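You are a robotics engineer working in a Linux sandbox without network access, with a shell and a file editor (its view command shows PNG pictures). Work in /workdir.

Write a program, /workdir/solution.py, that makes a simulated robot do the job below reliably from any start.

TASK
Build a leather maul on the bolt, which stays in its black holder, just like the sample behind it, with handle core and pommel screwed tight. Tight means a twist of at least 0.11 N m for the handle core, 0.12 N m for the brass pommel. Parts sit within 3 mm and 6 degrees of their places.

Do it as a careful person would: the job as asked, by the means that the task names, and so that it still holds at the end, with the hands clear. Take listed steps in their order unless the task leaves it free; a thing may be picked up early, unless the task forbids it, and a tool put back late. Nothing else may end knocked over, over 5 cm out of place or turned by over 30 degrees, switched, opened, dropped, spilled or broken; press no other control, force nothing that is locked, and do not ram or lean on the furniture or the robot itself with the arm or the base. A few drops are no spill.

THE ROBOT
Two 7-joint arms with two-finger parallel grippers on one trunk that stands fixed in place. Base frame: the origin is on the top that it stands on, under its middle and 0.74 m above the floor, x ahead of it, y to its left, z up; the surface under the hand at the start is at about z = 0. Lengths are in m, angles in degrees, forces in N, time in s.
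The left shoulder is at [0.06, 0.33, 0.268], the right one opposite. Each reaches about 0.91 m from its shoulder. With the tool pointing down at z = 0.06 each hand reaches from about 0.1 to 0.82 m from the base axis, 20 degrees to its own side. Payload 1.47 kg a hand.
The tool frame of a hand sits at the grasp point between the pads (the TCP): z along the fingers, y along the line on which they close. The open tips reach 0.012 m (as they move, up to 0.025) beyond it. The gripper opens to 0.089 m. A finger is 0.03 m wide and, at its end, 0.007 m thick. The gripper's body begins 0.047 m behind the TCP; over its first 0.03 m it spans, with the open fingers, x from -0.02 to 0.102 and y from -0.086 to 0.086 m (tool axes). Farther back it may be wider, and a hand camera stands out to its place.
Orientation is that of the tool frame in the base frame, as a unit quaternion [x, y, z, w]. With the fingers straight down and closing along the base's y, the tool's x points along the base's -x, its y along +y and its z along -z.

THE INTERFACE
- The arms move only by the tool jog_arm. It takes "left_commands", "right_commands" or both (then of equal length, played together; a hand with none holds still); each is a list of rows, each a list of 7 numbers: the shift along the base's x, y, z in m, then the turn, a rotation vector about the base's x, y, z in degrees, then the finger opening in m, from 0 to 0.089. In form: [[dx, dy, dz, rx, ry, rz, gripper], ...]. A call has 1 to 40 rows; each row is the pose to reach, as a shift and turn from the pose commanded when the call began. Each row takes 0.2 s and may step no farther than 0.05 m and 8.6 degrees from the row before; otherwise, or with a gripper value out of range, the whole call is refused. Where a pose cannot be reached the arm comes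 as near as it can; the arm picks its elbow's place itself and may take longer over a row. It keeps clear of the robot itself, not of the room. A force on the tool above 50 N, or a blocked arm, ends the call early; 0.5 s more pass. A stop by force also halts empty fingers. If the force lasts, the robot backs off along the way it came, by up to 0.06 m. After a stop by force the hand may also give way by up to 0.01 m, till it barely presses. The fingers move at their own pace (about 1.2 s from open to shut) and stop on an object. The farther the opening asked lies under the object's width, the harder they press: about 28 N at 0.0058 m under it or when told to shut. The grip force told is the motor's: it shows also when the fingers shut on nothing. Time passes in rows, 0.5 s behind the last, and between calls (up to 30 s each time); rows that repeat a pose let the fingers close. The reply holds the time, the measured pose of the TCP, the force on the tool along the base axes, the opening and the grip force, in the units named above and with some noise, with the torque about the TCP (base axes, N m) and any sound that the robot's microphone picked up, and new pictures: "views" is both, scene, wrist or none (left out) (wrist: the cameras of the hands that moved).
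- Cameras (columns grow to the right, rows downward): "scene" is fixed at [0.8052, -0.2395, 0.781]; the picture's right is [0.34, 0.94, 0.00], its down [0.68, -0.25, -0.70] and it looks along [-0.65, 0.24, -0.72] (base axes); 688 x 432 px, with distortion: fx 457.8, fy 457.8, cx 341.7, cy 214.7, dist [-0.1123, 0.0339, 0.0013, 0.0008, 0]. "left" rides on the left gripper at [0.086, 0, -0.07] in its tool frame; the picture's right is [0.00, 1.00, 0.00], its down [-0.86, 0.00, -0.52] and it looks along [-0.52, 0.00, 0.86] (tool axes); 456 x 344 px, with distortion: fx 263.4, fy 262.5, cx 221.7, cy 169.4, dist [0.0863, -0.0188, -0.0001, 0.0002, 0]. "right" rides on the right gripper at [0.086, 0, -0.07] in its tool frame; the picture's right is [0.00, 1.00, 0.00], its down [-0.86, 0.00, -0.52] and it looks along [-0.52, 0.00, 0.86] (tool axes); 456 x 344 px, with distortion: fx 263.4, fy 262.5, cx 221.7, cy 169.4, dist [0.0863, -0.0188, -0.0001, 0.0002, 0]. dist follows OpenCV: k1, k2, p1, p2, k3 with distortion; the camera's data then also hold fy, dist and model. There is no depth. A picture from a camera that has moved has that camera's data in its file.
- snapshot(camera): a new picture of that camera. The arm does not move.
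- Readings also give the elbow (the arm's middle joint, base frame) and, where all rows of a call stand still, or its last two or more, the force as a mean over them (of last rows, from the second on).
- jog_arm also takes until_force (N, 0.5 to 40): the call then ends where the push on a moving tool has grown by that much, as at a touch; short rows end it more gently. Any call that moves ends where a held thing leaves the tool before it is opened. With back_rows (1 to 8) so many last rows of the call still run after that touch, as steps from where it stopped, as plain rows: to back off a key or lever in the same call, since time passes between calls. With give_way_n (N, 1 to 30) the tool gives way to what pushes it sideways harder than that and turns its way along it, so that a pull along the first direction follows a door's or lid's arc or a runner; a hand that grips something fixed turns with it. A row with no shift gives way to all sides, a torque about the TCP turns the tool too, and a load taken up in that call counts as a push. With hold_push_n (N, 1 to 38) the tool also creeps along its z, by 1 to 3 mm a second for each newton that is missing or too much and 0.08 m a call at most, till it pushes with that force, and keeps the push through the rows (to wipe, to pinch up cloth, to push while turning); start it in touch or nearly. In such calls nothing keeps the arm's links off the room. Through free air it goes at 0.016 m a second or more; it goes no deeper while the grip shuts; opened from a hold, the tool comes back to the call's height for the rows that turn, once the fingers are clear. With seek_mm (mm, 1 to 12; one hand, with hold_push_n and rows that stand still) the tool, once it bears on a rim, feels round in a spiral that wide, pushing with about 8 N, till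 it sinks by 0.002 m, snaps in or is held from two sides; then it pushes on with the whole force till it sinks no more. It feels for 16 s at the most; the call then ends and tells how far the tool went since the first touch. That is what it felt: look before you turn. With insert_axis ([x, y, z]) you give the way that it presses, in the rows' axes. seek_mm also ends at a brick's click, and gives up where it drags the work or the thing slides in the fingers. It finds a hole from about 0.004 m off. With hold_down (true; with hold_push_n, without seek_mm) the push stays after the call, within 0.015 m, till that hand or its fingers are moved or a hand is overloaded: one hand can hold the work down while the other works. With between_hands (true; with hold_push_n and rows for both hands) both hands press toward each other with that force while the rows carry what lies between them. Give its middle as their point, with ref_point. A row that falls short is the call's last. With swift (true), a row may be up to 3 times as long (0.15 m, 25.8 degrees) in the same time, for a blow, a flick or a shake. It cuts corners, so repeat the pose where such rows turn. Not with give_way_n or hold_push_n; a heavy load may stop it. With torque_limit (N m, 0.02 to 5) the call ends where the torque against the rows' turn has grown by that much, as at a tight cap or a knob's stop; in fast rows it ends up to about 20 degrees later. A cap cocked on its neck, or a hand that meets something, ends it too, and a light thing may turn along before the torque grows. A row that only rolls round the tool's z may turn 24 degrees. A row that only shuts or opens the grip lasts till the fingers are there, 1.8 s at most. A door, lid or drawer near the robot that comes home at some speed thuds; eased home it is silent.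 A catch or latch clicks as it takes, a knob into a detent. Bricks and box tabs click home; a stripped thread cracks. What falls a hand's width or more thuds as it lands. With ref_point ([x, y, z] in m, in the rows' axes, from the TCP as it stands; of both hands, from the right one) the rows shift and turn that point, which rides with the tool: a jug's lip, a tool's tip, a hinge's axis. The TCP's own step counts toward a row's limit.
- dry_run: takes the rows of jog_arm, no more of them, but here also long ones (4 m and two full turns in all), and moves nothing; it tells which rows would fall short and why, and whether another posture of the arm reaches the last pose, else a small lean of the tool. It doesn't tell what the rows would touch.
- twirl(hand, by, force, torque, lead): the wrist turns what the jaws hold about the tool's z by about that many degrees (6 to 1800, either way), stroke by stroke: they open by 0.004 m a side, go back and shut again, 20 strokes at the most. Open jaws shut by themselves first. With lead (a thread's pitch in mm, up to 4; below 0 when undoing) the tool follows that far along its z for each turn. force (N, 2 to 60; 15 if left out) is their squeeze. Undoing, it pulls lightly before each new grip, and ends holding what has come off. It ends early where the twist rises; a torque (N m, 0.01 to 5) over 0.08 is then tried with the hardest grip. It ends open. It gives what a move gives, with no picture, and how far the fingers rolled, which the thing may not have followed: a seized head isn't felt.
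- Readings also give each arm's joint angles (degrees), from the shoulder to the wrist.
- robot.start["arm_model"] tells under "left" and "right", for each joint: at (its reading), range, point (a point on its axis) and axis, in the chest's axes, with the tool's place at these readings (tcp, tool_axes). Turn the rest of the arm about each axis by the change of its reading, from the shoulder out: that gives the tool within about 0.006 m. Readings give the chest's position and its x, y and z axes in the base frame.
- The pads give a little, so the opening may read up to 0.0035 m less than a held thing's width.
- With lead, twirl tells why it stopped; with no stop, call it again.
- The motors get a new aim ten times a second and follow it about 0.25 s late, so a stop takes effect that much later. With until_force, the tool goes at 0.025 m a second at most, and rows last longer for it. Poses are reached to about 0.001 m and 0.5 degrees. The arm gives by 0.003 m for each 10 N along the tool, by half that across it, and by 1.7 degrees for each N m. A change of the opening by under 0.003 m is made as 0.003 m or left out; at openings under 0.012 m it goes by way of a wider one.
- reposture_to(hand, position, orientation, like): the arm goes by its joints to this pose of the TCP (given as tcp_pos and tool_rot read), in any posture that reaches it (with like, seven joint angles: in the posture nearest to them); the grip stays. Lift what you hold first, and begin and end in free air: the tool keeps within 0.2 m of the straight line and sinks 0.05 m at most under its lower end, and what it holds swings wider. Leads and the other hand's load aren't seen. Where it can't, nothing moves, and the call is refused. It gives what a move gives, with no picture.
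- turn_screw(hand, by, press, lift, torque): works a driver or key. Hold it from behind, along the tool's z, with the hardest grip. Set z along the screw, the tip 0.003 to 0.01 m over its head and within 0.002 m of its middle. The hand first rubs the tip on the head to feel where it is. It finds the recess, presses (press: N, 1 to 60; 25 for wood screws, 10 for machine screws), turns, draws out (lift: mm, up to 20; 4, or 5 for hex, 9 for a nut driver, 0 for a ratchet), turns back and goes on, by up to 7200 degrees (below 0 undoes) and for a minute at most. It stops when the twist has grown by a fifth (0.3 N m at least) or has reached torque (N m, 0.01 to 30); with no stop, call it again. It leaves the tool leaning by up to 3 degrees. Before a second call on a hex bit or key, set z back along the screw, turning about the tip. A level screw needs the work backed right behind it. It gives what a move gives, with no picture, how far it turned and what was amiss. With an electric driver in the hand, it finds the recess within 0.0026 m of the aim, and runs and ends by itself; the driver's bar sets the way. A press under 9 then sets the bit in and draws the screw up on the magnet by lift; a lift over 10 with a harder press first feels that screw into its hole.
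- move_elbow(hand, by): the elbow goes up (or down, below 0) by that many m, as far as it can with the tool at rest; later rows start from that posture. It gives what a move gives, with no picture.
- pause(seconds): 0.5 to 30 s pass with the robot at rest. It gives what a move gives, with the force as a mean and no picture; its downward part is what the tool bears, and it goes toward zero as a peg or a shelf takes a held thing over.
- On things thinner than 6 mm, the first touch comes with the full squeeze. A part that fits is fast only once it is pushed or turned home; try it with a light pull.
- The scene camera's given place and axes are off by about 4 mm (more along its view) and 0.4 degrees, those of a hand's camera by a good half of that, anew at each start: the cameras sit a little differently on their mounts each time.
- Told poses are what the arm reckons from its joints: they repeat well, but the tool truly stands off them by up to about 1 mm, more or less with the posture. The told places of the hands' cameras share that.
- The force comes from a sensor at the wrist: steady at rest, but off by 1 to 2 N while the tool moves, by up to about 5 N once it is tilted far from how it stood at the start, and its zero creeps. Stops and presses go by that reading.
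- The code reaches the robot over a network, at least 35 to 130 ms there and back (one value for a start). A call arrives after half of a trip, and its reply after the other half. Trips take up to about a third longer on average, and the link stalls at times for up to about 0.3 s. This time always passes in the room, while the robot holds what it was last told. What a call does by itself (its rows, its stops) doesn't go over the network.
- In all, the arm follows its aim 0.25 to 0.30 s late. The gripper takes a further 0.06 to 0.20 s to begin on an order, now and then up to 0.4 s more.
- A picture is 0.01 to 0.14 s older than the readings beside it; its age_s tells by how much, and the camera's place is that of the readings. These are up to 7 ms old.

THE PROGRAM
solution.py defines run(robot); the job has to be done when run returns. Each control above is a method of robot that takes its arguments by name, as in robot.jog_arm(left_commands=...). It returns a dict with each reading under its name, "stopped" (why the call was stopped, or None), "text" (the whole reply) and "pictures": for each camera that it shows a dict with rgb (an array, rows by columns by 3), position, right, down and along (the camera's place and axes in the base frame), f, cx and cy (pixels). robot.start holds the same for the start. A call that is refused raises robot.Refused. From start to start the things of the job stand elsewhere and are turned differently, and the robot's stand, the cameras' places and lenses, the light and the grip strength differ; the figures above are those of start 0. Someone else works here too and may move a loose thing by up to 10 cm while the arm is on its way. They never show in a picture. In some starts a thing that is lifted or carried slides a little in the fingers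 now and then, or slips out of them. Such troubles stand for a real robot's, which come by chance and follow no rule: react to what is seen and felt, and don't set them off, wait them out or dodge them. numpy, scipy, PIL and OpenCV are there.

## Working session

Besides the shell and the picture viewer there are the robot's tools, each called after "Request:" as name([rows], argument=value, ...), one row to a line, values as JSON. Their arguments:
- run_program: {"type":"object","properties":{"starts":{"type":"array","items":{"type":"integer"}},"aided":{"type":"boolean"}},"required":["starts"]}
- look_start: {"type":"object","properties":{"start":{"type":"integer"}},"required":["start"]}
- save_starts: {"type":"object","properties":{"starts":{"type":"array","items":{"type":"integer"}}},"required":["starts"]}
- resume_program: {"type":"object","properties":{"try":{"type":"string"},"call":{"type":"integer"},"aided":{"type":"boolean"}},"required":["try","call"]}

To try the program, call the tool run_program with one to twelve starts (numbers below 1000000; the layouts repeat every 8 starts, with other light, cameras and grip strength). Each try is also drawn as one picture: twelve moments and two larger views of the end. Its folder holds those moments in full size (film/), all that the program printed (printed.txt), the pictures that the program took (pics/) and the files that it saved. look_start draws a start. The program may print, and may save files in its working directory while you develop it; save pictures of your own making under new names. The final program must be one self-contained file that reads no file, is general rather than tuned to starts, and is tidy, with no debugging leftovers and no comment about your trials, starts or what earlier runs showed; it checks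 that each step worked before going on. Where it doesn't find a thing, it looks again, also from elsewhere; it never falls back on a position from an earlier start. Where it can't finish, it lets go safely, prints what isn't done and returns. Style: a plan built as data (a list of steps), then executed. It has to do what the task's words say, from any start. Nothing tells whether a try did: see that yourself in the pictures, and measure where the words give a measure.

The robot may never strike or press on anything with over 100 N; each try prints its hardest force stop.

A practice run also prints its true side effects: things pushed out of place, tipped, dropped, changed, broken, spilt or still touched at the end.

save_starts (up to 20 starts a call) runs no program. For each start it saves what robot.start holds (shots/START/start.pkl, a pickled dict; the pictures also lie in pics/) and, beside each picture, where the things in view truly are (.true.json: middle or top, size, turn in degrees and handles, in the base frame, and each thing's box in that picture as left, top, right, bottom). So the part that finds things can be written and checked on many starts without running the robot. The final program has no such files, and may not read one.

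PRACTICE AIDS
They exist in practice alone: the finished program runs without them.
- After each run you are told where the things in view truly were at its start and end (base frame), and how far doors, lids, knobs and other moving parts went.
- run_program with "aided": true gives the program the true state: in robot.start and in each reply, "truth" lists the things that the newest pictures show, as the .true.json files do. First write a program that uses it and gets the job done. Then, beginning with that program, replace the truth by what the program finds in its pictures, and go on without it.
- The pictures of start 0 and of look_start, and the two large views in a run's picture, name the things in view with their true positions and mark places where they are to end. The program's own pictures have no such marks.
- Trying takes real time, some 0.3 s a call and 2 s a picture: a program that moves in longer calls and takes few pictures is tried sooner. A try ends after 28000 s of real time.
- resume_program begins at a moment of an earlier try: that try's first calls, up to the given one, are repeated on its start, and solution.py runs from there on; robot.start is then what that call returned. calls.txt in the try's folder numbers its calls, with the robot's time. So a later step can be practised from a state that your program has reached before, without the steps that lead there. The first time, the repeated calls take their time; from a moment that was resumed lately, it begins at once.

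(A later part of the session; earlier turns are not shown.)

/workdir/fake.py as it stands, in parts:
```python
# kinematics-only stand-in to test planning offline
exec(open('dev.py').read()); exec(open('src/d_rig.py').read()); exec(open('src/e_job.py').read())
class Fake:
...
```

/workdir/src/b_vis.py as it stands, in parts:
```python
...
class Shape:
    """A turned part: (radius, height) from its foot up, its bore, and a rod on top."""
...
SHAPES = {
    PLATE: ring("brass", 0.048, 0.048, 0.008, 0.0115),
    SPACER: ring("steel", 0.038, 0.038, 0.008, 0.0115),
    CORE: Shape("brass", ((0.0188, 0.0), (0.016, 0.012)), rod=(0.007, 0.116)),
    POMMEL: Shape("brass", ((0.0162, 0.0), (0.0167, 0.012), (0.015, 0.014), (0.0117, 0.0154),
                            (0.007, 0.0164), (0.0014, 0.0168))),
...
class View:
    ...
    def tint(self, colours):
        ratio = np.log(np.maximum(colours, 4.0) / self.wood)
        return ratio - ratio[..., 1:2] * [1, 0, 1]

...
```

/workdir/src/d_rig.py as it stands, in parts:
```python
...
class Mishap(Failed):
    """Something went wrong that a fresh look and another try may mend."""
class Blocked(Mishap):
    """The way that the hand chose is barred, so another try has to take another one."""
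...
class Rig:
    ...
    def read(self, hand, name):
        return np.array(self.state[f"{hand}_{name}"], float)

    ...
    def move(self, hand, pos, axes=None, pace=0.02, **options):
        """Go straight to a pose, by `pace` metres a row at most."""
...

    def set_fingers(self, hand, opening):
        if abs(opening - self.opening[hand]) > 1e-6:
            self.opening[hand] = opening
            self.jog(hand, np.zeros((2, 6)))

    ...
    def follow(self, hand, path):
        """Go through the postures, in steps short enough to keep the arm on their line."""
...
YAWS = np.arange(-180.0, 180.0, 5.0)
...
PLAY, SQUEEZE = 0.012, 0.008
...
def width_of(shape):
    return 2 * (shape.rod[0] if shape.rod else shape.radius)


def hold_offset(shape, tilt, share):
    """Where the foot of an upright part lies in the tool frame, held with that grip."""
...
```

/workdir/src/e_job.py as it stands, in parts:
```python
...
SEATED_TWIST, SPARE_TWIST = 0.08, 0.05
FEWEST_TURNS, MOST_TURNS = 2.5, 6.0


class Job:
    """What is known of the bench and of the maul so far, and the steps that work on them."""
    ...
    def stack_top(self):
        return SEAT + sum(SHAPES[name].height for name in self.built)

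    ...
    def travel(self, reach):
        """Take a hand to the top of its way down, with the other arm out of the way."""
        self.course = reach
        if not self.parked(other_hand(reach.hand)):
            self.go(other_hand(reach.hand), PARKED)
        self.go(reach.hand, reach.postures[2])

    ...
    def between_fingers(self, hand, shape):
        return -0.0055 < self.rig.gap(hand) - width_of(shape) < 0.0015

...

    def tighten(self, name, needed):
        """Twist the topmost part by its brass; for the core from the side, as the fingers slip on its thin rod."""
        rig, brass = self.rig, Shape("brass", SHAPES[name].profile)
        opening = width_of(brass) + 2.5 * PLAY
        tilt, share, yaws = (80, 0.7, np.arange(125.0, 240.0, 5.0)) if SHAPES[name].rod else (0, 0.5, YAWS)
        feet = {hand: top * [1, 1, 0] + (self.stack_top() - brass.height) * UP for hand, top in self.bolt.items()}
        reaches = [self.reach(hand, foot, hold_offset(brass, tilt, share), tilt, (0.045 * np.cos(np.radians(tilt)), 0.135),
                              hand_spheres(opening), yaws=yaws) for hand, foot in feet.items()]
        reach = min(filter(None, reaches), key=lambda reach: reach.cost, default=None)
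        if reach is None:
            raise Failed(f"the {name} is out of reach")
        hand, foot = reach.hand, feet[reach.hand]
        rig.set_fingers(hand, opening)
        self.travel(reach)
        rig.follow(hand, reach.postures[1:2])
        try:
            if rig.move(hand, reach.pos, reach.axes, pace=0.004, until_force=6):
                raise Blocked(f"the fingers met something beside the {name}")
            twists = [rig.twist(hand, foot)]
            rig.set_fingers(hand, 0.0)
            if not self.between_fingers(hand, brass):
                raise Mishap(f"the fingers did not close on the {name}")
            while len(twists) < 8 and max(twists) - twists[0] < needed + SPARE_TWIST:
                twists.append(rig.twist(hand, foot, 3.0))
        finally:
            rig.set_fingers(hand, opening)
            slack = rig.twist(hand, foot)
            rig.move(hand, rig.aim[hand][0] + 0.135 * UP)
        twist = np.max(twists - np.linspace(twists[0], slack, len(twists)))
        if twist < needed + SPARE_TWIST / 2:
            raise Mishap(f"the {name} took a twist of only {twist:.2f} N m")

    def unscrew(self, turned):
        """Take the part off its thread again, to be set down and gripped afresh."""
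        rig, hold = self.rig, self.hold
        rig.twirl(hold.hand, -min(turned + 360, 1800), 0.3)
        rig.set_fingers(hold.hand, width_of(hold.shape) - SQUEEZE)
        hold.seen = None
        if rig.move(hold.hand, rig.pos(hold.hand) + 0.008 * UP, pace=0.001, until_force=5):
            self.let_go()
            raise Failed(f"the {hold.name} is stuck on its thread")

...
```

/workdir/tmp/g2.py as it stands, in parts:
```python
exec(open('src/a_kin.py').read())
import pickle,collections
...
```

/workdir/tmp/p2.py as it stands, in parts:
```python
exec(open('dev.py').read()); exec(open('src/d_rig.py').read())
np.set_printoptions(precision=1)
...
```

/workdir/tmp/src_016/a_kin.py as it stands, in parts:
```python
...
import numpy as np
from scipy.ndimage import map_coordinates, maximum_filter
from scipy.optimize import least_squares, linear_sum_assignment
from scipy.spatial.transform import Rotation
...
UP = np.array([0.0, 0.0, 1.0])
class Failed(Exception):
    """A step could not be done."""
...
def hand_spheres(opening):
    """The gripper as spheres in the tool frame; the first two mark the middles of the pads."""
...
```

```bash
cd /workdir && cat src/c_find.py src/z_dev.py build.sh exp.sh; cat tmp/e1.py; cat sumry.py
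```

```text
def brass_things(view, area=BENCH):
    """Places (x, y) on the bench where the picture shows a patch of brass."""
    grid = bench_grid(0.008, 0.002, area)
    near = np.linalg.norm(grid - view.pos, axis=2) < 2.4 * view.pos[2]
    share = cv2.GaussianBlur((view.brass(grid) * near).astype(np.float32), None, 5.0)
    return grid[(share == maximum_filter(share, 21)) & (share > 0.35)][:, :2]


def tint_misfit(tint, material):
    usual, spread = TINTS[material]
    return np.linalg.norm((tint - usual) / spread)


def tint_on_bench(view, foot):
    """The tint of what lies at `foot`; None where the bench doesn't show round it."""
    top = view.colour(circles(foot, [0.0095, 0.0115, 0.0135], 0.010))
    colours, seen = view.sample(circles(foot, [0.036, 0.044, 0.052], 0.0))
    around = view.tint(colours[seen])
    around = around[np.hypot(around[:, 0], around[:, 2]) < 0.1]
    if top is None or len(around) < max(0.35 * seen.sum(), 12):
        return None
    return view.tint(top) - [0, np.median(around[:, 1]), 0]


@dataclass(eq=False)
class Sighting:
    view: View
    name: str
    foot: np.ndarray
    score: float


def bare(view, foot):
    """Whether the picture shows nothing but bench at the place."""
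    colours, seen = view.sample(circles(foot, [0.002, 0.006, 0.011], 0.010))
    tint = view.tint(colours.mean(axis=1))
    return seen.all() and np.abs(tint[:, ::2]).max() < 0.035 and np.ptp(tint[:, 1]) < 0.2


def domed(view, foot):
    """Whether brass shows in the middle, as on the pommel, and not the core's steel rod."""
    return view.brass(circles(foot, [0.002, 0.004], 0.016)).mean() > 0.35


def identify(view, place, names, reaches=(3, 2, 1.5, 1.5)):
    """Which of the named parts lies at the place, if any."""
    tint = tint_on_bench(view, np.append(place, 0.0))
    best, fits = None, {}
    for name in names if tint is not None else ():
        shape = SHAPES[name]
        misfit = tint_misfit(tint, shape.material)
        if misfit > 4.5:
            continue
        if shape.profile not in fits:
            fits[shape.profile] = fit_shape([view], shape, [*place, 0.0], reaches=reaches)
        fit = fits[shape.profile]
        if not shape.bore and domed(view, fit.foot) != (name == POMMEL):
            continue
        score = fit.score - 0.03 * misfit
        if fit.seen > 0.6 and fit.score > 0.45 and (best is None or score > best.score):
            best = Sighting(view, name, fit.foot, score)
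    return best


def fallen_poses(shape):
    """The ways that a part may lie, other than upright: the height of its foot, and its axis."""
    cos, sin = np.cos(shape.slope), np.sin(shape.slope)
    poses = [(shape.profile[0][0] * cos, way * cos - UP * sin) for way in round_about(48)]
    return poses + [(shape.height, -UP)] if shape.slope and not shape.rod else poses


def fallen_guesses(view, shape, fixtures):
    """The feet and axes at which a fallen part's edges would best run along the picture's."""
    down, right = np.gradient(cv2.GaussianBlur(np.sqrt(view.rgb + 10), None, 1.2), axis=(0, 1))
    slopes = right + 1j * down
    grain = np.sum(slopes ** 2, axis=2) / (np.sum(np.abs(slopes) ** 2, axis=2) + 0.15 ** 2) * view.free
    places = bench_grid(0.0, 0.003)
    places = places[view.sample(places + 0.015 * UP)[1] & (np.linalg.norm(places - view.pos, axis=2) < 0.55)]
    places = places[pillar_gaps(places, np.zeros(len(places)), fixtures).min(axis=1) > 0]
    tiles = (places // 0.08) @ [100, 1, 0]
    guesses = []
    for tile in np.unique(tiles):
        middle = places[tiles == tile].mean(axis=0)
        shifts = places[tiles == tile] - middle
        for height, up in fallen_poses(shape):
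            points, _, along = outline(view, shape, middle + height * UP, up)[:, ::3]
            along = unit(view.project(points + 1e-4 * along) - view.project(points)) @ [1, 1j]
            pixels = np.round(view.project(points + shifts[:, None])).astype(int)
            column, row = np.clip(pixels, 0, np.array(grain.shape[::-1]) - 1).T
            scores = -np.real(np.conj(along ** 2) @ grain[row, column]) / len(points)
            guesses.append((scores.max(), middle + shifts[np.argmax(scores)] + height * UP, up))
    return [guess[1:] for guess in sorted(guesses, key=lambda guess: -guess[0])[:60]]


def sight_fallen(view, name, fixtures):
    """Where, clear of the fixtures, the picture may show the named part on its side or upside down."""
    fits = [fit_shape([view], SHAPES[name], foot, up, reaches=(4, 3, 2, 1.5))
            for foot, up in fallen_guesses(view, SHAPES[name], fixtures)]
    fits = sorted((fit for fit in fits if fit.seen > 0.7 and fit.score > 0.45), key=lambda fit: -fit.score)
    return [Part(name, fit.foot, fit.up) for fit in fits[:12]]


def sight_parts(view, area=BENCH):
    """All parts that the picture shows within the area."""
    found = [identify(view, place, (CORE, POMMEL, PLATE), (6, 4, 3, 2, 1.5))
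             for place in brass_things(view, area)]
    for place, radius in round_things(view, area):
        names = [name for name, shape in SHAPES.items()
                 if shape.bore and abs(shape.profile[-1][0] - radius) < 0.0035]
        found.append(identify(view, place, names))
    kept = []
    for sighting in sorted(filter(None, found), key=lambda s: -s.score):
        if all(np.linalg.norm(sighting.foot - other.foot) > 0.025 for other in kept):
            kept.append(sighting)
    return kept


@dataclass(eq=False)
class Part:
    name: str
    foot: np.ndarray
    up: np.ndarray = field(default_factory=UP.copy)
    sightings: list = field(default_factory=list)

    @property
    def shape(self):
        return SHAPES[self.name]

    @property
    def fallen(self):
        return self.up[2] < 0.9

    def near(self, place):
        """Whether it takes up the room of a part that stands or lies at the place."""
        return np.hypot(*(self.foot - place)[:2]) < 0.025

    def fit(self, views, **options):
        return fit_shape(views, self.shape, self.foot, self.up, **options)

    @property
    def weight(self):
        return sum(s.score for s in self.sightings if s.name == self.name)

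    def add(self, sighting):
        self.sightings.append(sighting)
        self.foot = sighting.foot
        self.name = max(SHAPES, key=lambda name: sum(s.score for s in self.sightings if s.name == name))


def merge(sightings):
    """The parts that the sightings add up to."""
    parts = []
    for sighting in sorted(sightings, key=lambda s: -s.score):
        part = next((p for p in parts if p.near(sighting.foot)), None)
        if part is None:
            part = Part(sighting.name, sighting.foot)
            parts.append(part)
        part.add(sighting)
        part.foot = np.median([s.foot for s in part.sightings], axis=0)
    return parts


def find_holder(views):
    """Where the pictures show the bolt's bright head in the middle of a black boss, or None."""
    area, step = ((0.10, 0.42), (-0.20, 0.20)), 0.002
    grid = bench_grid(SEAT, step, area)
    x, y = np.mgrid[-16:17, -16:17] * step
    head, boss = np.hypot(x, y) < 0.010, np.abs(np.hypot(x, y) - 0.024) < 0.007
    total = np.zeros(grid.shape[:2])
    for view in views:
        colours, seen = view.sample(grid)
        dark = ((view.tint(colours)[..., 1] < -0.45) & seen).astype(np.float32)
        light = seen - dark
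        total += cv2.filter2D(dark, -1, boss / boss.sum()) ** 4 * cv2.filter2D(light, -1, head / head.sum())
    total = cv2.GaussianBlur(total, None, 1.5)
    return grid.reshape(-1, 3)[np.argmax(total)] * [1, 1, 0] if total.max() > 0.3 else None


def bolt_outline(view, top, up):
    return np.hstack([side_edges(view, top, up, BOLT_RADIUS, np.linspace(-0.060, -0.006, 16)),
                      rim_edge(top, up, BOLT_FLAT, round_about(24))])


def find_bolt(views, guess):
    """The middle of the bolt's top."""
    starts = [guess + [x, y, 0] for x in (-0.004, 0, 0.004) for y in (-0.004, 0, 0.004)]
    fits = [fit_outline(views, bolt_outline, [*start[:2], BOLT_TOP], (5, 3, 2)) for start in starts]
    return fit_outline(views, bolt_outline, max(fits, key=lambda f: f.score).foot, ways=np.eye(3))


def calibrate(marks):
    """The camera's mount that brings marks, each a list of (view, place seen), to agree."""
    seen = [(i, view, view.project(place)) for i, mark in enumerate(marks) for view, place in mark]
    first = np.array([np.mean([place for _, place in mark], axis=0) for mark in marks])
    views = {id(view): view for _, view, _ in seen}.values()
    spread = np.repeat([0.002, np.radians(0.25)], 3)
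    play = np.where(first[:, 2:] > 0.05, 0.003, [0.01, 0.01, 0.0003])

    def misfit(x):
        for view in views:
            view.remount(x[:6] * spread)
        places = first + x[6:].reshape(-1, 3) * play
        pixels = np.concatenate([view.project(places[i]) - pixel for i, view, pixel in seen]) / 0.5
        return np.concatenate([x, pixels / (1 + (pixels / 2) ** 2) ** 0.25])

    best = least_squares(misfit, np.zeros(6 + first.size), max_nfev=12).x
    misfit(best)
    return best[:6] * spread


def front_of(view, feet, radius, heights):
    """Points on the side of upright cylinders that faces the camera: (..., height, 3, 3)."""
    toward = unit((view.pos - feet) * [1, 1, 0])[..., None, None, :]
    aside = np.cross(UP, toward)
    angle = np.radians([-30.0, 0.0, 30.0])[:, None]
    return (feet[..., None, None, :] + np.asarray(heights)[:, None, None] * UP
            + radius * (np.cos(angle) * toward + np.sin(angle) * aside))


def find_maul(view, area, height):
    """The foot of a finished maul's grip, found by the brass below and above it; or None."""
    length = BANDS * BAND
    brass = [-0.010, -0.0065, -0.003, length + 0.003, length + 0.006, length + 0.009]
    other = [-0.020, -0.017, 0.003, 0.007, length - 0.007, length - 0.003]
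    feet = bench_grid(height, 0.003, area).reshape(-1, 3)
    share = view.brass(front_of(view, feet, 0.017, brass + other).reshape(-1, 36, 3))
    scores = (np.minimum(share[:, :9].mean(axis=1), share[:, 9:18].mean(axis=1))
              + share[:, :18].mean(axis=1) - share[:, 18:].mean(axis=1)) / 2
    return feet[scores > scores.max() - 0.05].mean(axis=0) if scores.max() > 0.6 else None


def grip_outline(view, foot, up):
    return side_edges(view, foot, up, 0.016, np.linspace(0.005, BANDS * BAND - 0.005, 16))


def read_grip(view, foot):
    """The washers of a grip, from its foot up, read where each band shows the most even colour."""
    heights = (np.arange(BANDS)[:, None] + np.linspace(0.1, 0.9, 7)) * BAND
    toward = unit((view.pos - foot) * [1, 1, 0])
    feet = foot + np.array([nearer * toward + higher * UP for nearer in np.linspace(-0.008, 0.008, 9)
                            for higher in np.linspace(-0.003, 0.003, 7)])
    tints = view.tint(view.sample(front_of(view, feet, 0.016, heights.ravel()))[0])
    tints = tints.reshape(len(feet), *heights.shape, -1, 3)
    tints = np.median(tints[np.argmin(tints.var(axis=2).sum(axis=(1, 2, 3))), :, 2:-2], axis=(1, 2))
    return [min(WASHERS, key=lambda name: np.linalg.norm((tint - EDGE_TINTS[WASHERS[name].material])
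                                                         * [1, 0.3, 0.3])) for tint in tints]


# ---- development wrapper (not part of the final program)
import pickle as _pk, time as _time, traceback as _tb, builtins as _bi
np.set_printoptions(precision=1, suppress=True, linewidth=200)
_f = open("dbg.txt", "w")
def dbg(*a): _f.write(" ".join(map(str, a)) + "\n"); _f.flush()
def print(*a): dbg("##", *a); _bi.print(*a)
_N = [0]; _T0 = _time.time(); _views = []
_call = Rig.call
def _logged(self, control, **k):
    _N[0] += 1
    try: r = _call(self, control, **k)
    except Exception as e:
        dbg(_N[0], control, "EXC", e); raise
    if control == "snapshot": dbg(_N[0], "snap", k["camera"]); return r
    h = k.get("hand") or ("left" if "left_commands" in k else "right")
    ex = {a: b for a, b in k.items() if a not in ("hand", "position", "orientation", "like") and not a.endswith("commands")}
    if "like" in k: ex["dq"] = int(np.abs(self.joints(h) - k["like"]).max())
    if h + "_commands" in k: c = k[h + "_commands"]; ex["n"] = len(c); ex["d"] = (np.array(c[-1]) * [1e3, 1e3, 1e3, 1, 1, 1, 1e3]).round(1).tolist()
    dbg(_N[0], "%.1f" % self.state["time_s"], control[:5], h[0], self.pos(h) * 1000, self.joints(h).round().astype(int), "F", self.read(h, "wrist_force"), "T", (self.read(h, "ft_torque") * 1000).round().astype(int), "g %.1f/%.0f" % (self.gap(h) * 1000, self.read(h, "gripper_force")), str(ex).replace("'", ""), r or "")
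    extra = [l for l in self.state["text"].split("\n") if not l.startswith(("left_", "right_", "time_s", "chest")) and l.strip()]
    if extra and (r or control not in ("reposture_to",) and (len(ex) > 3 or control != "jog_arm") or any(not l.startswith(("left joints allow", "right joints allow")) for l in extra)): dbg("     >", " | ".join(extra)[:500])
    return r
Rig.call = _logged
_ERR = []
def _track(name):
    f = getattr(Rig, name)
    def g(self, hand, *a, **k):
        r = f(self, hand, *a, **k)
        _ERR.append((name, hand, _N[0], self.pos(hand) - self.aim[hand][0], Rotation.from_matrix(self.axes(hand) @ self.aim[hand][1].T).as_rotvec(degrees=True), r, dict(k)))
        return r
    setattr(Rig, name, g)
_track("jog"); _track("follow")
_twist = Rig.twist
def _twist2(self, *a):
    r = _twist(self, *a); dbg("  twist %.0f" % (r * 1000)); return r
Rig.twist = _twist2
_look = Rig.look
def _look2(self, hand):
    v = _look(self, hand); v.n = _N[0]
    j = _JOB[0]
    _views.append(dict(n=_N[0], hand=hand, pic=dict(self.state["pictures"][hand], position=v.told_pos), gap=self.gap(hand), mount=self.mount[hand], wood=v.wood, pos=self.pos(hand), axes=self.axes(hand),
                       hold=None if j.hold is None else dict(vars(j.hold)), built=list(j.built), bolt=dict(j.bolt), fixtures=j.fixtures(), parts=[(p.name, p.foot) for p in j.parts], by=_tb.extract_stack()[-2].name))
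    return v
Rig.look = _look2
_JOB = [None]; _STATES = {}
def _state(j):
    return dict(ups=[p.up.tolist() for p in j.parts], parts=[(p.name, p.foot.tolist(), p.weight) for p in j.parts], built=list(j.built), washers=j.washers, bolt={h: b.tolist() for h, b in j.bolt.items()},
                sample=None if j.sample is None else j.sample.tolist(), mount={h: m.tolist() for h, m in j.rig.mount.items()}, wood={h: None if m is None else m.tolist() for h, m in j.rig.wood.items()},
                opening=dict(j.rig.opening), strays={h: [np.mean(s, axis=0).tolist()] * 20 if s else [] for h, s in j.rig.strays.items()}, hold=None if j.hold is None else {k: (v.tolist() if isinstance(v, np.ndarray) else v) for k, v in vars(j.hold).items()})
_init = Job.__init__
def _init2(self, robot):
    _init(self, robot); _JOB[0] = self
Job.__init__ = _init2
def _wrap(name):
    f = getattr(Job, name)
    def g(self, *a, **k):
        if name in ("thread", "screw", "inspect", "tighten", "search"):
            _STATES[_N[0]] = _state(self)
            dbg("=====", name, *a, "after call", _N[0], "real %.0f" % (_time.time() - _T0))
        r = f(self, *a, **k)
        if name == "plan_grasp": dbg("  grasp", r[0].name, r[0].foot[:2] * 1000, r[1].hand, "tilt", r[1].tilt, "clear %.0f" % (r[1].clearance * 1000), r[1].postures[0].round().astype(int))
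        if name == "see_held": dbg("  held", (r - self.hold.foot) * 1000)
        if name == "search": dbg("  found", [(p.name, (p.foot * 1000).round().tolist(), p.up.round(2).tolist()) for p in self.named(a[0])])
        if name == "free_spot": dbg("  spot", r[0] * 1000, "tilt", r[1].tilt, "standing", standing_tilt(self.hold.up), "clear %.0f" % (r[1].clearance * 1000))
        if name == "lower": dbg("  above %.1f" % (r * 1000))
        if name == "survey":
            dbg("  bolt", {h: b * 1000 for h, b in self.bolt.items()}, "sample", self.sample * 1000, [w[:3] for w in self.washers])
            dbg("  parts", "; ".join("%s %d %d w%.1f" % (p.name, *p.foot[:2] * 1000, p.weight) for p in self.parts))
        return r
    setattr(Job, name, g)
    PLAN[:] = [(w, g if act is f else act, *rest) for w, act, *rest in PLAN]
for _n in ("thread", "screw", "inspect", "plan_grasp", "survey", "see_held", "lower", "tighten", "search", "free_spot"):
    if hasattr(Job, _n): _wrap(_n)
def _restore(robot, S):
    j = Job(robot); A = np.array
    j.parts = [Part(n, A(f), A(u), [Sighting(None, n, A(f), w)]) for (n, f, w), u in zip(S["parts"], S.get("ups", [UP] * 30))]
    j.built, j.washers, j.bolt, j.sample, j.surveyed = S["built"], S["washers"], {h: A(b) for h, b in S["bolt"].items()}, A(S["sample"]), True
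    j.rig.mount = {h: A(m) for h, m in S["mount"].items()}; j.rig.wood = {h: A(m) for h, m in S["wood"].items()}; j.rig.opening = S["opening"]; j.rig.strays = S.get("strays", j.rig.strays)
    if S["hold"]: j.hold = Hold(**{k: (A(v) if isinstance(v, list) else v) for k, v in S["hold"].items() if k != "tilt"})
    return j
_run = run
def run(robot):
    try:
        if "_experiment" in globals(): _experiment(robot)
        else: _run(robot)
    except Exception:
        dbg(_tb.format_exc()); _bi.print(_tb.format_exc()[-600:])
    finally:
        if _JOB[0]: _STATES[_N[0]] = _state(_JOB[0])
        _pk.dump(_ERR, open("err.pkl", "wb")); _pk.dump(_views, open("views.pkl", "wb")); _pk.dump(_STATES, open("states.pkl", "wb"))
        dbg("end real %.0f" % (_time.time() - _T0))
#!/bin/bash
# build.sh final | dev [extra files]
cd /workdir
if [ "$1" = final ]; then cat src/[a-e]_*.py > solution.py; else shift; cat src/[a-e]_*.py src/z_dev.py "$@" > solution.py; fi
python3 -m py_compile solution.py && wc -l solution.py
#!/bin/bash
# exp.sh RUN CALL file : dev build that resumes with the job's state of that call
cd /workdir
python3 - "$1" "$2" > tmp/state.py <<'P'
import pickle,sys
S=pickle.load(open(f'runs/{sys.argv[1]}/states.pkl','rb')); k=int(sys.argv[2])
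if k not in S: print(sorted(S),file=sys.stderr); k=min(c for c in S if c>=k)
print('_S=',repr(S[k]).replace('np.float64','').replace('np.int64','')); print('_N[0]=',sys.argv[2])
P
./build.sh dev tmp/state.py $3
def _experiment(robot):
    j = _restore(robot, _S); rig = j.rig; h = "left"
    j.hold = None
    if CORE not in j.built: j.built.append(CORE)
    rig.opening[h] = rig.gap(h)
    rig.set_fingers(h, 0.026)
    j.withdraw(h)
    brass = Shape("brass", SHAPES[CORE].profile); opening = 0.0676
    for h in ("left", "right"):
        foot = j.bolt[h] * [1, 1, 0] + CORE_FOOT * UP
        reach = j.reach(h, foot, hold_offset(brass, 80, 0.7), 80, (0.008, 0.135), hand_spheres(opening), yaws=np.arange(125.0, 240.0, 5.0))
        rig.set_fingers(h, opening); j.travel(reach); rig.follow(h, reach.postures[1:2])
        for down in (0.0025, 0.004):
            rig.move(h, reach.pos + 0.001 * UP, reach.axes, pace=0.004, until_force=6)
            rig.twist(h, foot)
            rig.set_fingers(h, 0.0)
            rig.move(h, rig.aim[h][0] - down * UP)
            rig.twist(h, foot)
            for k in range(5): rig.twist(h, foot, 3.0)
            rig.move(h, rig.aim[h][0] + down * UP)
            rig.set_fingers(h, opening)
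            rig.twist(h, foot)
        rig.move(h, rig.aim[h][0] + 0.135 * UP)
import sys,re
for run in sys.argv[1:]:
    print('#',run)
    out=[]
    for l in open(f'runs/{run}/dbg.txt'):
        l=l.rstrip()
        if l.startswith('====='): m=re.match(r'===== (\w+) (.*?) ?after call (\d+)',l); out.append('\n%s@%s:'%(m.group(2)[:7] or m.group(1),m.group(3)))
        elif l.startswith('  grasp'): m=re.search(r'\[(.*?)\] (\w)\w+ tilt (\S+) clear (\d+)',l); out.append('G(%s)%s t%s c%s'%(','.join('%.0f'%float(x) for x in m.group(1).split()),m.group(2),m.group(3),m.group(4)))
        elif l.startswith('  held'): v=re.findall(r'-?[\d.]+',l); out.append('h%s,%s'%(v[0],v[1]))
        elif l.startswith('  above'): out.append('a'+l.split()[1])
        elif l.startswith('  twist'): out.append('TW'+l.split()[1])
        elif l.startswith('##'): out.append('<<'+l[3:].replace('; trying again','')[-45:]+'>>')
        elif 'seek_mm:' in l: out.append('SEEK')
        elif 'hold_push_n: 15' in l: out.append('PUSH')
        elif 'fingers rolled' in l: out.append('tw'+re.search(r'rolled: (\S+)',l).group(1)+('!' if 'stopped' in l else ''))
    print(' '.join(out))
```

```bash
cd /workdir && python3 - <<'P'
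import re
p='src/e_job.py'; s=open(p).read()
old=s[s.index("    def tighten(self"):s.index("    def unscrew(self")]
new='''    def tighten(self, name, needed):
        """Twist the topmost part by its brass; for the core from the side, as the fingers slip on its thin rod."""
        rig, brass = self.rig, Shape("brass", SHAPES[name].profile)
        opening = width_of(brass) + 2.5 * PLAY
        tilt, share, yaws, press = SIDE_GRIP if SHAPES[name].rod else TOP_GRIP
        feet = {hand: top * [1, 1, 0] + (self.stack_top() - brass.height + 0.001) * UP for hand, top in self.bolt.items()}
        reaches = [self.reach(hand, foot, hold_offset(brass, tilt, share), tilt, (0.045 * np.cos(np.radians(tilt)), 0.135),
                              hand_spheres(opening), yaws=yaws) for hand, foot in feet.items()]
        reach = min(filter(None, reaches), key=lambda reach: reach.cost, default=None)
        if reach is None:
            raise Failed(f"the {name} is out of reach")
        hand, foot = reach.hand, feet[reach.hand]
        rig.set_fingers(hand, opening)
        self.travel(reach)
        rig.follow(hand, reach.postures[1:2])
        try:
            if rig.move(hand, reach.pos, reach.axes, pace=0.004, until_force=6):
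                raise Blocked(f"the fingers met something beside the {name}")
            twists = [rig.twist(hand, foot)]
            rig.set_fingers(hand, 0.0)
            if not self.between_fingers(hand, brass):
                raise Mishap(f"the fingers did not close on the {name}")
            rig.rise(hand, -press)
            while len(twists) < 8 and max(twists) - twists[0] < needed + SPARE_TWIST:
                twists.append(rig.twist(hand, foot, 3.0))
            rig.rise(hand, press)
        finally:
            rig.set_fingers(hand, opening)
            slack = rig.twist(hand, foot)
            rig.rise(hand, 0.135)
        twist = np.max(twists - np.linspace(twists[0], slack, len(twists)))
        if twist < needed + SPARE_TWIST / 2:
            raise Mishap(f"the {name} took a twist of only {twist:.2f} N m")

'''
s=s.replace(old,new)
s=s.replace('''FEWEST_TURNS, MOST_TURNS = 2.5, 6.0
''','''FEWEST_TURNS, MOST_TURNS = 2.5, 6.0
# Grips for tightening: tilt, share of the pads, yaws, and how far the hand bears down against a cone's lift.
TOP_GRIP, SIDE_GRIP = (0, 0.5, YAWS, 0.0), (80, 0.7, np.arange(125.0, 240.0, 5.0), 0.004)
''')
open(p,'w').write(s)
p='src/d_rig.py'; s=open(p).read()
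s=s.replace('''    def set_fingers(self, hand, opening):''','''    def rise(self, hand, height):
        return self.move(hand, self.aim[hand][0] + height * UP)

    def set_fingers(self, hand, opening):''')
open(p,'w').write(s)
p='src/a_kin.py'; s=open(p).read()
s=s.replace("from scipy.ndimage import map_coordinates, maximum_filter","from scipy.ndimage import maximum_filter").replace("least_squares, linear_sum_assignment","least_squares")
open(p,'w').write(s)
p='src/c_find.py'; s=open(p).read()
s=s.replace('''    around = view.tint(colours[seen])
    around = around[np.hypot(around[:, 0], around[:, 2]) < 0.1]
    if top is None or len(around) < max(0.35 * seen.sum(), 12):
        return None
    return view.tint(top) - [0, np.median(around[:, 1]), 0]''','''    bench = view.tint(colours[seen])
    bench = bench[np.hypot(bench[:, 0], bench[:, 2]) < 0.1]
    if top is None or len(bench) < max(0.35 * seen.sum(), 12):
        return None
    return view.tint(top) - [0, np.median(bench[:, 1]), 0]''')
open(p,'w').write(s)
P
grep -n "map_coordinates\|linear_sum" src/*.py; ./build.sh dev; nproc
```

```text
1754 solution.py
2
```

Request:
run_program(starts=[24,25,26,27,28,29,30,31])

```text
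start 24: the program ran to its end; ended at 1104 s after 551 calls; force stops 0; side effects: none; picture: runs/024_start24/film.png
truly, at the start (base frame, m): wide brass plate middle [0.24, -0.314, 0.004], turned 92.0 degrees; largest rawhide disc middle [0.234, -0.114, 0.007], turned 112.0 degrees; large rawhide disc middle [0.138, -0.096, 0.007], turned 60.0 degrees; middling rawhide disc middle [0.106, -0.215, 0.007], turned 57.0 degrees; small rawhide disc middle [0.336, -0.086, 0.007], turned 126.0 degrees; smallest rawhide disc middle [0.208, -0.199, 0.007], turned 72.0 degrees; steel spacer middle [0.351, -0.321, 0.004], turned 129.0 degrees; leather washer middle [0.101, 0.114, 0.005], turned 100.0 degrees; leather washer middle [0.356, 0.021, 0.005], turned 120.0 degrees; leather washer middle [0.119, 0.179, 0.005], turned 95.0 degrees; leather washer middle [0.333, 0.329, 0.005], turned 92.0 degrees; leather washer middle [0.242, 0.103, 0.005], turned 126.0 degrees; leather washer middle [0.15, 0.245, 0.005], turned 68.0 degrees; leather washer middle [0.373, 0.211, 0.005], turned 88.0 degrees; leather washer middle [0.33, 0.275, 0.005], turned 105.0 degrees; leather washer middle [0.253, 0.242, 0.005], turned 110.0 degrees
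truly, at the end (base frame, m): wide brass plate middle [0.225, 0.001, 0.026], turned 92.0 degrees; largest rawhide disc middle [0.225, 0.0, 0.037], turned 115.0 degrees; large rawhide disc middle [0.225, 0.0, 0.051], turned 72.0 degrees; middling rawhide disc middle [0.225, 0.0, 0.065], turned 73.0 degrees; small rawhide disc middle [0.225, 0.0, 0.079], turned 118.0 degrees; smallest rawhide disc middle [0.225, 0.0, 0.093], turned 80.0 degrees; steel spacer middle [0.225, 0.0, 0.104], turned 131.0 degrees; leather washer middle [0.225, 0.0, 0.22], turned 76.0 degrees; leather washer middle [0.225, 0.0, 0.134], turned 91.0 degrees; leather washer middle [0.225, 0.0, 0.191], turned 71.0 degrees; leather washer middle [0.225, 0.0, 0.153], turned 30.0 degrees; leather washer middle [0.225, 0.0, 0.163], turned 109.0 degrees; leather washer middle [0.225, 0.0, 0.172], turned 59.0 degrees; leather washer middle [0.225, 0.0, 0.182], turned 90.0 degrees; leather washer middle [0.225, 0.0, 0.144], turned 50.0 degrees; leather washer middle [0.225, 0.0, 0.201], turned 97.0 degrees
the 50 mm rawhide disc is no longer where it was; trying again
the steel spacer, or something near it, is not where it was; trying again
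the handle core took a twist of only 0.11 N m; trying again
the brown washer, or something near it, is not where it was; trying again
the brown washer has slid in the fingers; trying again
The maul is built.

start 25: the program ran to its end; ended at 1322 s after 632 calls; force stops 0; side effects: none; picture: runs/024_start25/film.png
truly, at the start (base frame, m): wide brass plate middle [0.148, -0.208, 0.004], turned 121.0 degrees; largest rawhide disc middle [0.416, -0.108, 0.007], turned 85.0 degrees; large rawhide disc middle [0.249, -0.116, 0.007], turned 92.0 degrees; middling rawhide disc middle [0.016, -0.236, 0.007], turned 126.0 degrees; small rawhide disc middle [0.385, -0.025, 0.007], turned 69.0 degrees; smallest rawhide disc middle [0.332, -0.097, 0.007], turned 97.0 degrees; steel spacer middle [0.395, -0.204, 0.004], turned 112.0 degrees; leather washer middle [0.222, 0.265, 0.005], turned 88.0 degrees; leather washer middle [0.302, 0.054, 0.005], turned 122.0 degrees; leather washer middle [0.093, 0.093, 0.005], turned 70.0 degrees; leather washer middle [0.372, 0.289, 0.005], turned 65.0 degrees; leather washer middle [0.261, 0.128, 0.005], turned 85.0 degrees; leather washer middle [0.174, 0.196, 0.005], turned 95.0 degrees; leather washer middle [0.34, 0.124, 0.005], turned 61.0 degrees; leather washer middle [0.292, 0.318, 0.005], turned 88.0 degrees; leather washer middle [0.32, 0.219, 0.005], turned 68.0 degrees
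truly, at the end (base frame, m): wide brass plate middle [0.225, 0.0, 0.026], turned 137.0 degrees; largest rawhide disc middle [0.225, 0.0, 0.037], turned 68.0 degrees; large rawhide disc middle [0.225, 0.0, 0.051], turned 92.0 degrees; middling rawhide disc middle [0.225, 0.0, 0.065], turned 154.0 degrees; small rawhide disc middle [0.226, 0.0, 0.079], turned 52.0 degrees; smallest rawhide disc middle [0.225, 0.0, 0.093], turned 89.0 degrees; steel spacer middle [0.225, 0.0, 0.104], turned 104.0 degrees; leather washer middle [0.225, 0.0, 0.219], turned 75.0 degrees; leather washer middle [0.225, 0.0, 0.172], turned 71.0 degrees; leather washer middle [0.225, 0.0, 0.2], turned 40.0 degrees; leather washer middle [0.225, 0.0, 0.153], turned 69.0 degrees; leather washer middle [0.225, 0.0, 0.181], turned 59.0 degrees; leather washer middle [0.225, 0.0, 0.134], turned 57.0 degrees; leather washer middle [0.225, 0.0, 0.163], turned 65.0 degrees; leather washer middle [0.225, 0.0, 0.191], turned 78.0 degrees; leather washer middle [0.225, 0.0, 0.144], turned 56.0 degrees
the left arm was stopped (left hand): the held thing left the tool; the commanded pose is now the measured one; trying again
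the brass plate has slipped out of the fingers; trying again
the left arm was stopped (left hand): the held thing left the tool; the commanded pose is now the measured one; trying again
the 46 mm rawhide disc has slipped out of the fingers; trying again
the brown washer has slipped out of the fingers; trying again
the brown washer has slipped out of the fingers; trying again
The maul is built.

start 26: the program ran to its end; ended at 1232 s after 642 calls; force stops 0; side effects: none; picture: runs/024_start26/film.png
truly, at the start (base frame, m): wide brass plate middle [0.261, -0.299, 0.004], turned 87.0 degrees; largest rawhide disc middle [0.412, -0.109, 0.007], turned 92.0 degrees; large rawhide disc middle [0.1, -0.007, 0.007], turned 101.0 degrees; middling rawhide disc middle [0.138, -0.213, 0.007], turned 75.0 degrees; small rawhide disc middle [0.29, -0.117, 0.007], turned 81.0 degrees; smallest rawhide disc middle [0.275, -0.188, 0.007], turned 89.0 degrees; steel spacer middle [0.33, -0.299, 0.004], turned 121.0 degrees; leather washer middle [0.241, 0.242, 0.005], turned 90.0 degrees; leather washer middle [0.361, 0.069, 0.005], turned 64.0 degrees; leather washer middle [0.107, 0.083, 0.005], turned 63.0 degrees; leather washer middle [0.26, 0.373, 0.005], turned 59.0 degrees; leather washer middle [0.223, 0.095, 0.005], turned 100.0 degrees; leather washer middle [0.183, 0.304, 0.005], turned 100.0 degrees; leather washer middle [0.419, 0.175, 0.005], turned 89.0 degrees; leather washer middle [0.326, 0.315, 0.005], turned 98.0 degrees; leather washer middle [0.299, 0.101, 0.005], turned 88.0 degrees
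truly, at the end (base frame, m): wide brass plate middle [0.225, 0.001, 0.026], turned 92.0 degrees; largest rawhide disc middle [0.225, 0.0, 0.037], turned 81.0 degrees; large rawhide disc middle [0.225, 0.0, 0.051], turned -76.0 degrees; middling rawhide disc middle [0.225, 0.0, 0.065], turned 93.0 degrees; small rawhide disc middle [0.225, 0.0, 0.079], turned 78.0 degrees; smallest rawhide disc middle [0.224, 0.0, 0.093], turned 91.0 degrees; steel spacer middle [0.225, 0.0, 0.104], turned 124.0 degrees; leather washer middle [0.225, 0.0, 0.125], turned 56.0 degrees; leather washer middle [0.225, 0.0, 0.172], turned 59.0 degrees; leather washer middle [0.225, 0.0, 0.144], turned 26.0 degrees; leather washer middle [0.225, 0.0, 0.201], turned 177.0 degrees; leather washer middle [0.225, 0.0, 0.182], turned 75.0 degrees; leather washer middle [0.225, 0.0, 0.21], turned 70.0 degrees; leather washer middle [0.225, 0.0, 0.163], turned 84.0 degrees; leather washer middle [0.225, 0.0, 0.153], turned 87.0 degrees; leather washer middle [0.225, 0.0, 0.191], turned 64.0 degrees
the black washer has slid in the fingers; trying again
the brown washer, or something near it, is not where it was; trying again
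the red washer, or something near it, is not where it was; trying again
the brown washer has slid in the fingers; trying again
the brass pommel is no longer where it was; trying again
The maul is built.

start 27: the program ran to its end; ended at 1076 s after 615 calls; force stops 0; side effects: none; picture: runs/024_start27/film.png
truly, at the start (base frame, m): wide brass plate middle [0.215, -0.314, 0.004], turned 96.0 degrees; largest rawhide disc middle [0.32, -0.258, 0.007], turned 117.0 degrees; large rawhide disc middle [0.097, -0.007, 0.007], turned 90.0 degrees; middling rawhide disc middle [0.125, -0.232, 0.007], turned 115.0 degrees; small rawhide disc middle [0.353, -0.141, 0.007], turned 96.0 degrees; smallest rawhide disc middle [0.216, -0.13, 0.007], turned 116.0 degrees; steel spacer middle [0.417, -0.187, 0.004], turned 92.0 degrees; leather washer middle [0.37, 0.166, 0.005], turned 51.0 degrees; leather washer middle [0.372, 0.016, 0.005], turned 105.0 degrees; leather washer middle [0.162, 0.202, 0.005], turned 102.0 degrees; leather washer middle [0.179, 0.307, 0.005], turned 61.0 degrees; leather washer middle [0.221, 0.094, 0.005], turned 127.0 degrees; leather washer middle [0.077, 0.192, 0.005], turned 106.0 degrees; leather washer middle [0.294, 0.285, 0.005], turned 126.0 degrees; leather washer middle [0.362, 0.299, 0.005], turned 125.0 degrees; leather washer middle [0.417, 0.075, 0.005], turned 59.0 degrees
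truly, at the end (base frame, m): largest rawhide disc middle [0.225, 0.0, 0.037], turned 121.0 degrees; large rawhide disc middle [0.225, 0.0, 0.051], turned -97.0 degrees; middling rawhide disc middle [0.225, 0.0, 0.065], turned 132.0 degrees; small rawhide disc middle [0.225, -0.001, 0.079], turned 89.0 degrees; smallest rawhide disc middle [0.225, 0.0, 0.093], turned 123.0 degrees; steel spacer middle [0.225, 0.0, 0.104], turned 79.0 degrees; leather washer middle [0.37, 0.166, 0.005], turned 51.0 degrees; leather washer middle [0.162, 0.202, 0.005], turned 102.0 degrees; leather washer middle [0.179, 0.307, 0.005], turned 61.0 degrees; leather washer middle [0.221, 0.094, 0.005], turned 127.0 degrees; leather washer middle [0.077, 0.192, 0.005], turned 106.0 degrees; leather washer middle [0.294, 0.285, 0.005], turned 126.0 degrees; leather washer middle [0.362, 0.299, 0.005], turned 125.0 degrees; leather washer middle [0.38, -0.009, 0.005], turned 66.0 degrees; leather washer middle [0.109, 0.131, 0.005], turned 80.0 degrees; handle core middle [0.225, 0.0, 0.171], turned 69.0 degrees
the tan washer has slid in the fingers; trying again
the tan washer has slid in the fingers; trying again
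the tan washer has slid in the fingers; trying again
the tan washer has slid in the fingers; trying again
the brown washer has slid in the fingers; trying again
the brown washer has slid in the fingers; trying again
the brown washer has slid in the fingers; trying again
the brown washer has slid in the fingers; trying again
the brown washer has slid in the fingers; trying again
the brown washer has slid in the fingers; trying again
the brown washer has slid in the fingers; trying again
the brown washer has slid in the fingers; trying again
the brown washer has slid in the fingers; trying again
Stopped because the brown washer has slid in the fingers. Not done: put on washer 3; put on washer 4; put on washer 5; put on washer 6; put on washer 7; put on washer 8; put on washer 9; put on washer 10; put on washer 11; screw on the brass pommel; tighten the brass pommel; compare the maul with the sample.

start 28: the program ran to its end; ended at 1091 s after 549 calls; force stops 0; side effects: none; picture: runs/024_start28/film.png
truly, at the start (base frame, m): wide brass plate middle [0.123, -0.228, 0.004], turned 89.0 degrees; largest rawhide disc middle [0.244, -0.123, 0.007], turned 78.0 degrees; large rawhide disc middle [0.123, -0.046, 0.007], turned 65.0 degrees; middling rawhide disc middle [0.198, -0.293, 0.007], turned 66.0 degrees; small rawhide disc middle [0.327, -0.05, 0.007], turned 85.0 degrees; smallest rawhide disc middle [0.299, -0.237, 0.007], turned 85.0 degrees; steel spacer middle [0.331, -0.322, 0.004], turned 125.0 degrees; leather washer middle [0.104, 0.119, 0.005], turned 116.0 degrees; leather washer middle [0.294, 0.055, 0.005], turned 123.0 degrees; leather washer middle [0.126, 0.194, 0.005], turned 105.0 degrees; leather washer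 middle [0.317, 0.354, 0.005], turned 99.0 degrees; leather washer middle [0.256, 0.114, 0.005], turned 100.0 degrees; leather washer middle [0.197, 0.243, 0.005], turned 78.0 degrees; leather washer middle [0.4, 0.238, 0.005], turned 82.0 degrees; leather washer middle [0.335, 0.292, 0.005], turned 90.0 degrees; leather washer middle [0.357, 0.159, 0.005], turned 67.0 degrees
truly, at the end (base frame, m): wide brass plate middle [0.225, 0.0, 0.026], turned 105.0 degrees; largest rawhide disc middle [0.225, 0.001, 0.037], turned 82.0 degrees; large rawhide disc middle [0.225, 0.0, 0.051], turned 47.0 degrees; middling rawhide disc middle [0.225, 0.0, 0.065], turned 78.0 degrees; small rawhide disc middle [0.225, 0.0, 0.079], turned 72.0 degrees; smallest rawhide disc middle [0.225, 0.0, 0.093], turned 87.0 degrees; steel spacer middle [0.225, 0.0, 0.104], turned 127.0 degrees; leather washer middle [0.225, 0.0, 0.22], turned 84.0 degrees; leather washer middle [0.225, 0.0, 0.21], turned 65.0 degrees; leather washer middle [0.225, 0.0, 0.201], turned 73.0 degrees; leather washer middle [0.225, 0.0, 0.153], turned 19.0 degrees; leather washer middle [0.225, 0.0, 0.163], turned 73.0 degrees; leather washer middle [0.225, 0.0, 0.172], turned 51.0 degrees; leather washer middle [0.225, 0.0, 0.182], turned 75.0 degrees; leather washer middle [0.225, 0.0, 0.144], turned 26.0 degrees; leather washer middle [0.225, 0.0, 0.191], turned 60.0 degrees
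the brown washer, or something near it, is not where it was; trying again
The maul is built.

start 29: the program ran to its end; ended at 1181 s after 578 calls; force stops 0; side effects: none; picture: runs/024_start29/film.png
truly, at the start (base frame, m): wide brass plate middle [0.309, -0.315, 0.004], turned 90.0 degrees; largest rawhide disc middle [0.285, -0.132, 0.007], turned 65.0 degrees; large rawhide disc middle [0.189, -0.068, 0.007], turned 110.0 degrees; middling rawhide disc middle [0.136, -0.176, 0.007], turned 86.0 degrees; small rawhide disc middle [0.463, -0.036, 0.007], turned 113.0 degrees; smallest rawhide disc middle [0.397, -0.201, 0.007], turned 55.0 degrees; steel spacer middle [0.402, -0.333, 0.004], turned 99.0 degrees; leather washer middle [0.154, 0.248, 0.005], turned 99.0 degrees; leather washer middle [0.372, 0.094, 0.005], turned 119.0 degrees; leather washer middle [0.153, 0.117, 0.005], turned 103.0 degrees; leather washer middle [0.422, 0.264, 0.005], turned 77.0 degrees; leather washer middle [0.276, 0.11, 0.005], turned 99.0 degrees; leather washer middle [0.26, 0.246, 0.005], turned 75.0 degrees; leather washer middle [0.324, 0.243, 0.005], turned 84.0 degrees; leather washer middle [0.264, 0.33, 0.005], turned 104.0 degrees; leather washer middle [0.409, 0.172, 0.005], turned 90.0 degrees
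truly, at the end (base frame, m): wide brass plate middle [0.275, 0.0, 0.026], turned 102.0 degrees; largest rawhide disc middle [0.275, 0.0, 0.037], turned 68.0 degrees; large rawhide disc middle [0.275, 0.0, 0.051], turned 128.0 degrees; middling rawhide disc middle [0.275, 0.0, 0.065], turned 108.0 degrees; small rawhide disc middle [0.275, 0.0, 0.079], turned 95.0 degrees; smallest rawhide disc middle [0.275, 0.0, 0.093], turned 52.0 degrees; steel spacer middle [0.275, 0.0, 0.104], turned 126.0 degrees; leather washer middle [0.275, 0.0, 0.219], turned 90.0 degrees; leather washer middle [0.275, 0.0, 0.172], turned 125.0 degrees; leather washer middle [0.275, 0.0, 0.153], turned 101.0 degrees; leather washer middle [0.275, 0.0, 0.2], turned 77.0 degrees; leather washer middle [0.275, 0.0, 0.181], turned 89.0 degrees; leather washer middle [0.275, 0.0, 0.134], turned 57.0 degrees; leather washer middle [0.275, 0.0, 0.163], turned 76.0 degrees; leather washer middle [0.275, 0.0, 0.191], turned 90.0 degrees; leather washer middle [0.275, 0.0, 0.144], turned 88.0 degrees
the black washer is no longer where it was; trying again
the brown washer has slid in the fingers; trying again
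the brown washer, or something near it, is not where it was; trying again
The maul is built.

start 30: the program ran to its end; ended at 1207 s after 584 calls; force stops 0; side effects: none; picture: runs/024_start30/film.png
truly, at the start (base frame, m): wide brass plate middle [0.152, -0.214, 0.004], turned 87.0 degrees; largest rawhide disc middle [0.236, -0.132, 0.007], turned 85.0 degrees; large rawhide disc middle [0.073, -0.113, 0.007], turned 77.0 degrees; middling rawhide disc middle [0.224, -0.278, 0.007], turned 89.0 degrees; small rawhide disc middle [0.335, -0.149, 0.007], turned 68.0 degrees; smallest rawhide disc middle [0.262, -0.211, 0.007], turned 86.0 degrees; steel spacer middle [0.324, -0.283, 0.004], turned 86.0 degrees; leather washer middle [0.216, 0.238, 0.005], turned 89.0 degrees; leather washer middle [0.346, 0.127, 0.005], turned 114.0 degrees; leather washer middle [0.146, 0.182, 0.005], turned 91.0 degrees; leather washer middle [0.357, 0.327, 0.005], turned 126.0 degrees; leather washer middle [0.255, 0.114, 0.005], turned 87.0 degrees; leather washer middle [0.077, 0.228, 0.005], turned 78.0 degrees; leather washer middle [0.325, 0.266, 0.005], turned 96.0 degrees; leather washer middle [0.193, 0.31, 0.005], turned 78.0 degrees; leather washer middle [0.345, 0.208, 0.005], turned 68.0 degrees
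truly, at the end (base frame, m): wide brass plate middle [0.225, 0.0, 0.026], turned 110.0 degrees; largest rawhide disc middle [0.224, 0.0, 0.037], turned 85.0 degrees; large rawhide disc middle [0.225, 0.0, 0.051], turned 102.0 degrees; middling rawhide disc middle [0.225, 0.0, 0.065], turned 96.0 degrees; small rawhide disc middle [0.225, -0.001, 0.079], turned 66.0 degrees; smallest rawhide disc middle [0.224, 0.0, 0.093], turned 103.0 degrees; steel spacer middle [0.225, 0.0, 0.104], turned 87.0 degrees; leather washer middle [0.225, 0.0, 0.125], turned 78.0 degrees; leather washer middle [0.225, 0.0, 0.134], turned 111.0 degrees; leather washer middle [0.225, 0.0, 0.144], turned 69.0 degrees; leather washer middle [0.225, 0.0, 0.191], turned 67.0 degrees; leather washer middle [0.225, 0.0, 0.182], turned 74.0 degrees; leather washer middle [0.225, 0.0, 0.21], turned 117.0 degrees; leather washer middle [0.225, 0.0, 0.163], turned 78.0 degrees; leather washer middle [0.225, 0.0, 0.201], turned 56.0 degrees; leather washer middle [0.225, 0.0, 0.153], turned 49.0 degrees
the left arm was stopped (left hand): the held thing left the tool; the commanded pose is now the measured one; trying again
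the 42 mm rawhide disc has slipped out of the fingers; trying again
the black washer is no longer where it was; trying again
the brown washer has slid in the fingers; trying again
the red washer has slid in the fingers; trying again
The maul is built.

start 31: the program ran to its end; ended at 1299 s after 670 calls; force stops 0; side effects: none; picture: runs/024_start31/film.png
truly, at the start (base frame, m): wide brass plate middle [0.198, -0.22, 0.004], turned 88.0 degrees; largest rawhide disc middle [0.4, -0.22, 0.007], turned 98.0 degrees; large rawhide disc middle [0.128, 0.004, 0.007], turned 93.0 degrees; middling rawhide disc middle [0.12, -0.253, 0.007], turned 95.0 degrees; small rawhide disc middle [0.43, -0.009, 0.007], turned 54.0 degrees; smallest rawhide disc middle [0.26, -0.128, 0.007], turned 63.0 degrees; steel spacer middle [0.298, -0.283, 0.004], turned 103.0 degrees; leather washer middle [0.162, 0.207, 0.005], turned 67.0 degrees; leather washer middle [0.379, 0.113, 0.005], turned 124.0 degrees; leather washer middle [0.27, 0.243, 0.005], turned 64.0 degrees; leather washer middle [0.383, 0.317, 0.005], turned 107.0 degrees; leather washer middle [0.199, 0.071, 0.005], turned 65.0 degrees; leather washer middle [0.206, 0.272, 0.005], turned 63.0 degrees; leather washer middle [0.415, 0.256, 0.005], turned 70.0 degrees; leather washer middle [0.302, 0.356, 0.005], turned 95.0 degrees; leather washer middle [0.47, 0.137, 0.005], turned 59.0 degrees
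truly, at the end (base frame, m): wide brass plate middle [0.275, 0.0, 0.026], turned 107.0 degrees; largest rawhide disc middle [0.275, 0.0, 0.037], turned 95.0 degrees; large rawhide disc middle [0.275, 0.0, 0.051], turned 128.0 degrees; middling rawhide disc middle [0.275, 0.0, 0.065], turned 122.0 degrees; small rawhide disc middle [0.275, 0.0, 0.079], turned 35.0 degrees; smallest rawhide disc middle [0.275, 0.0, 0.093], turned 70.0 degrees; steel spacer middle [0.275, 0.0, 0.104], turned 110.0 degrees; leather washer middle [0.275, 0.0, 0.125], turned 48.0 degrees; leather washer middle [0.275, -0.001, 0.134], turned 134.0 degrees; leather washer middle [0.275, 0.0, 0.153], turned 65.0 degrees; leather washer middle [0.275, 0.0, 0.191], turned 61.0 degrees; leather washer middle [0.275, 0.0, 0.163], turned 54.0 degrees; leather washer middle [0.275, 0.0, 0.172], turned 42.0 degrees; leather washer middle [0.275, 0.0, 0.182], turned 59.0 degrees; leather washer middle [0.275, 0.0, 0.201], turned 39.0 degrees; leather washer middle [0.275, 0.0, 0.144], turned 68.0 degrees
the tan washer has slid in the fingers; trying again
the brown washer, or something near it, is not where it was; trying again
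the brown washer has slid in the fingers; trying again
the red washer has slid in the fingers; trying again
the brass pommel has slid in the fingers; trying again
the brass pommel has slid in the fingers; trying again
the brass pommel is no longer where it was; trying again
The maul is built.
```

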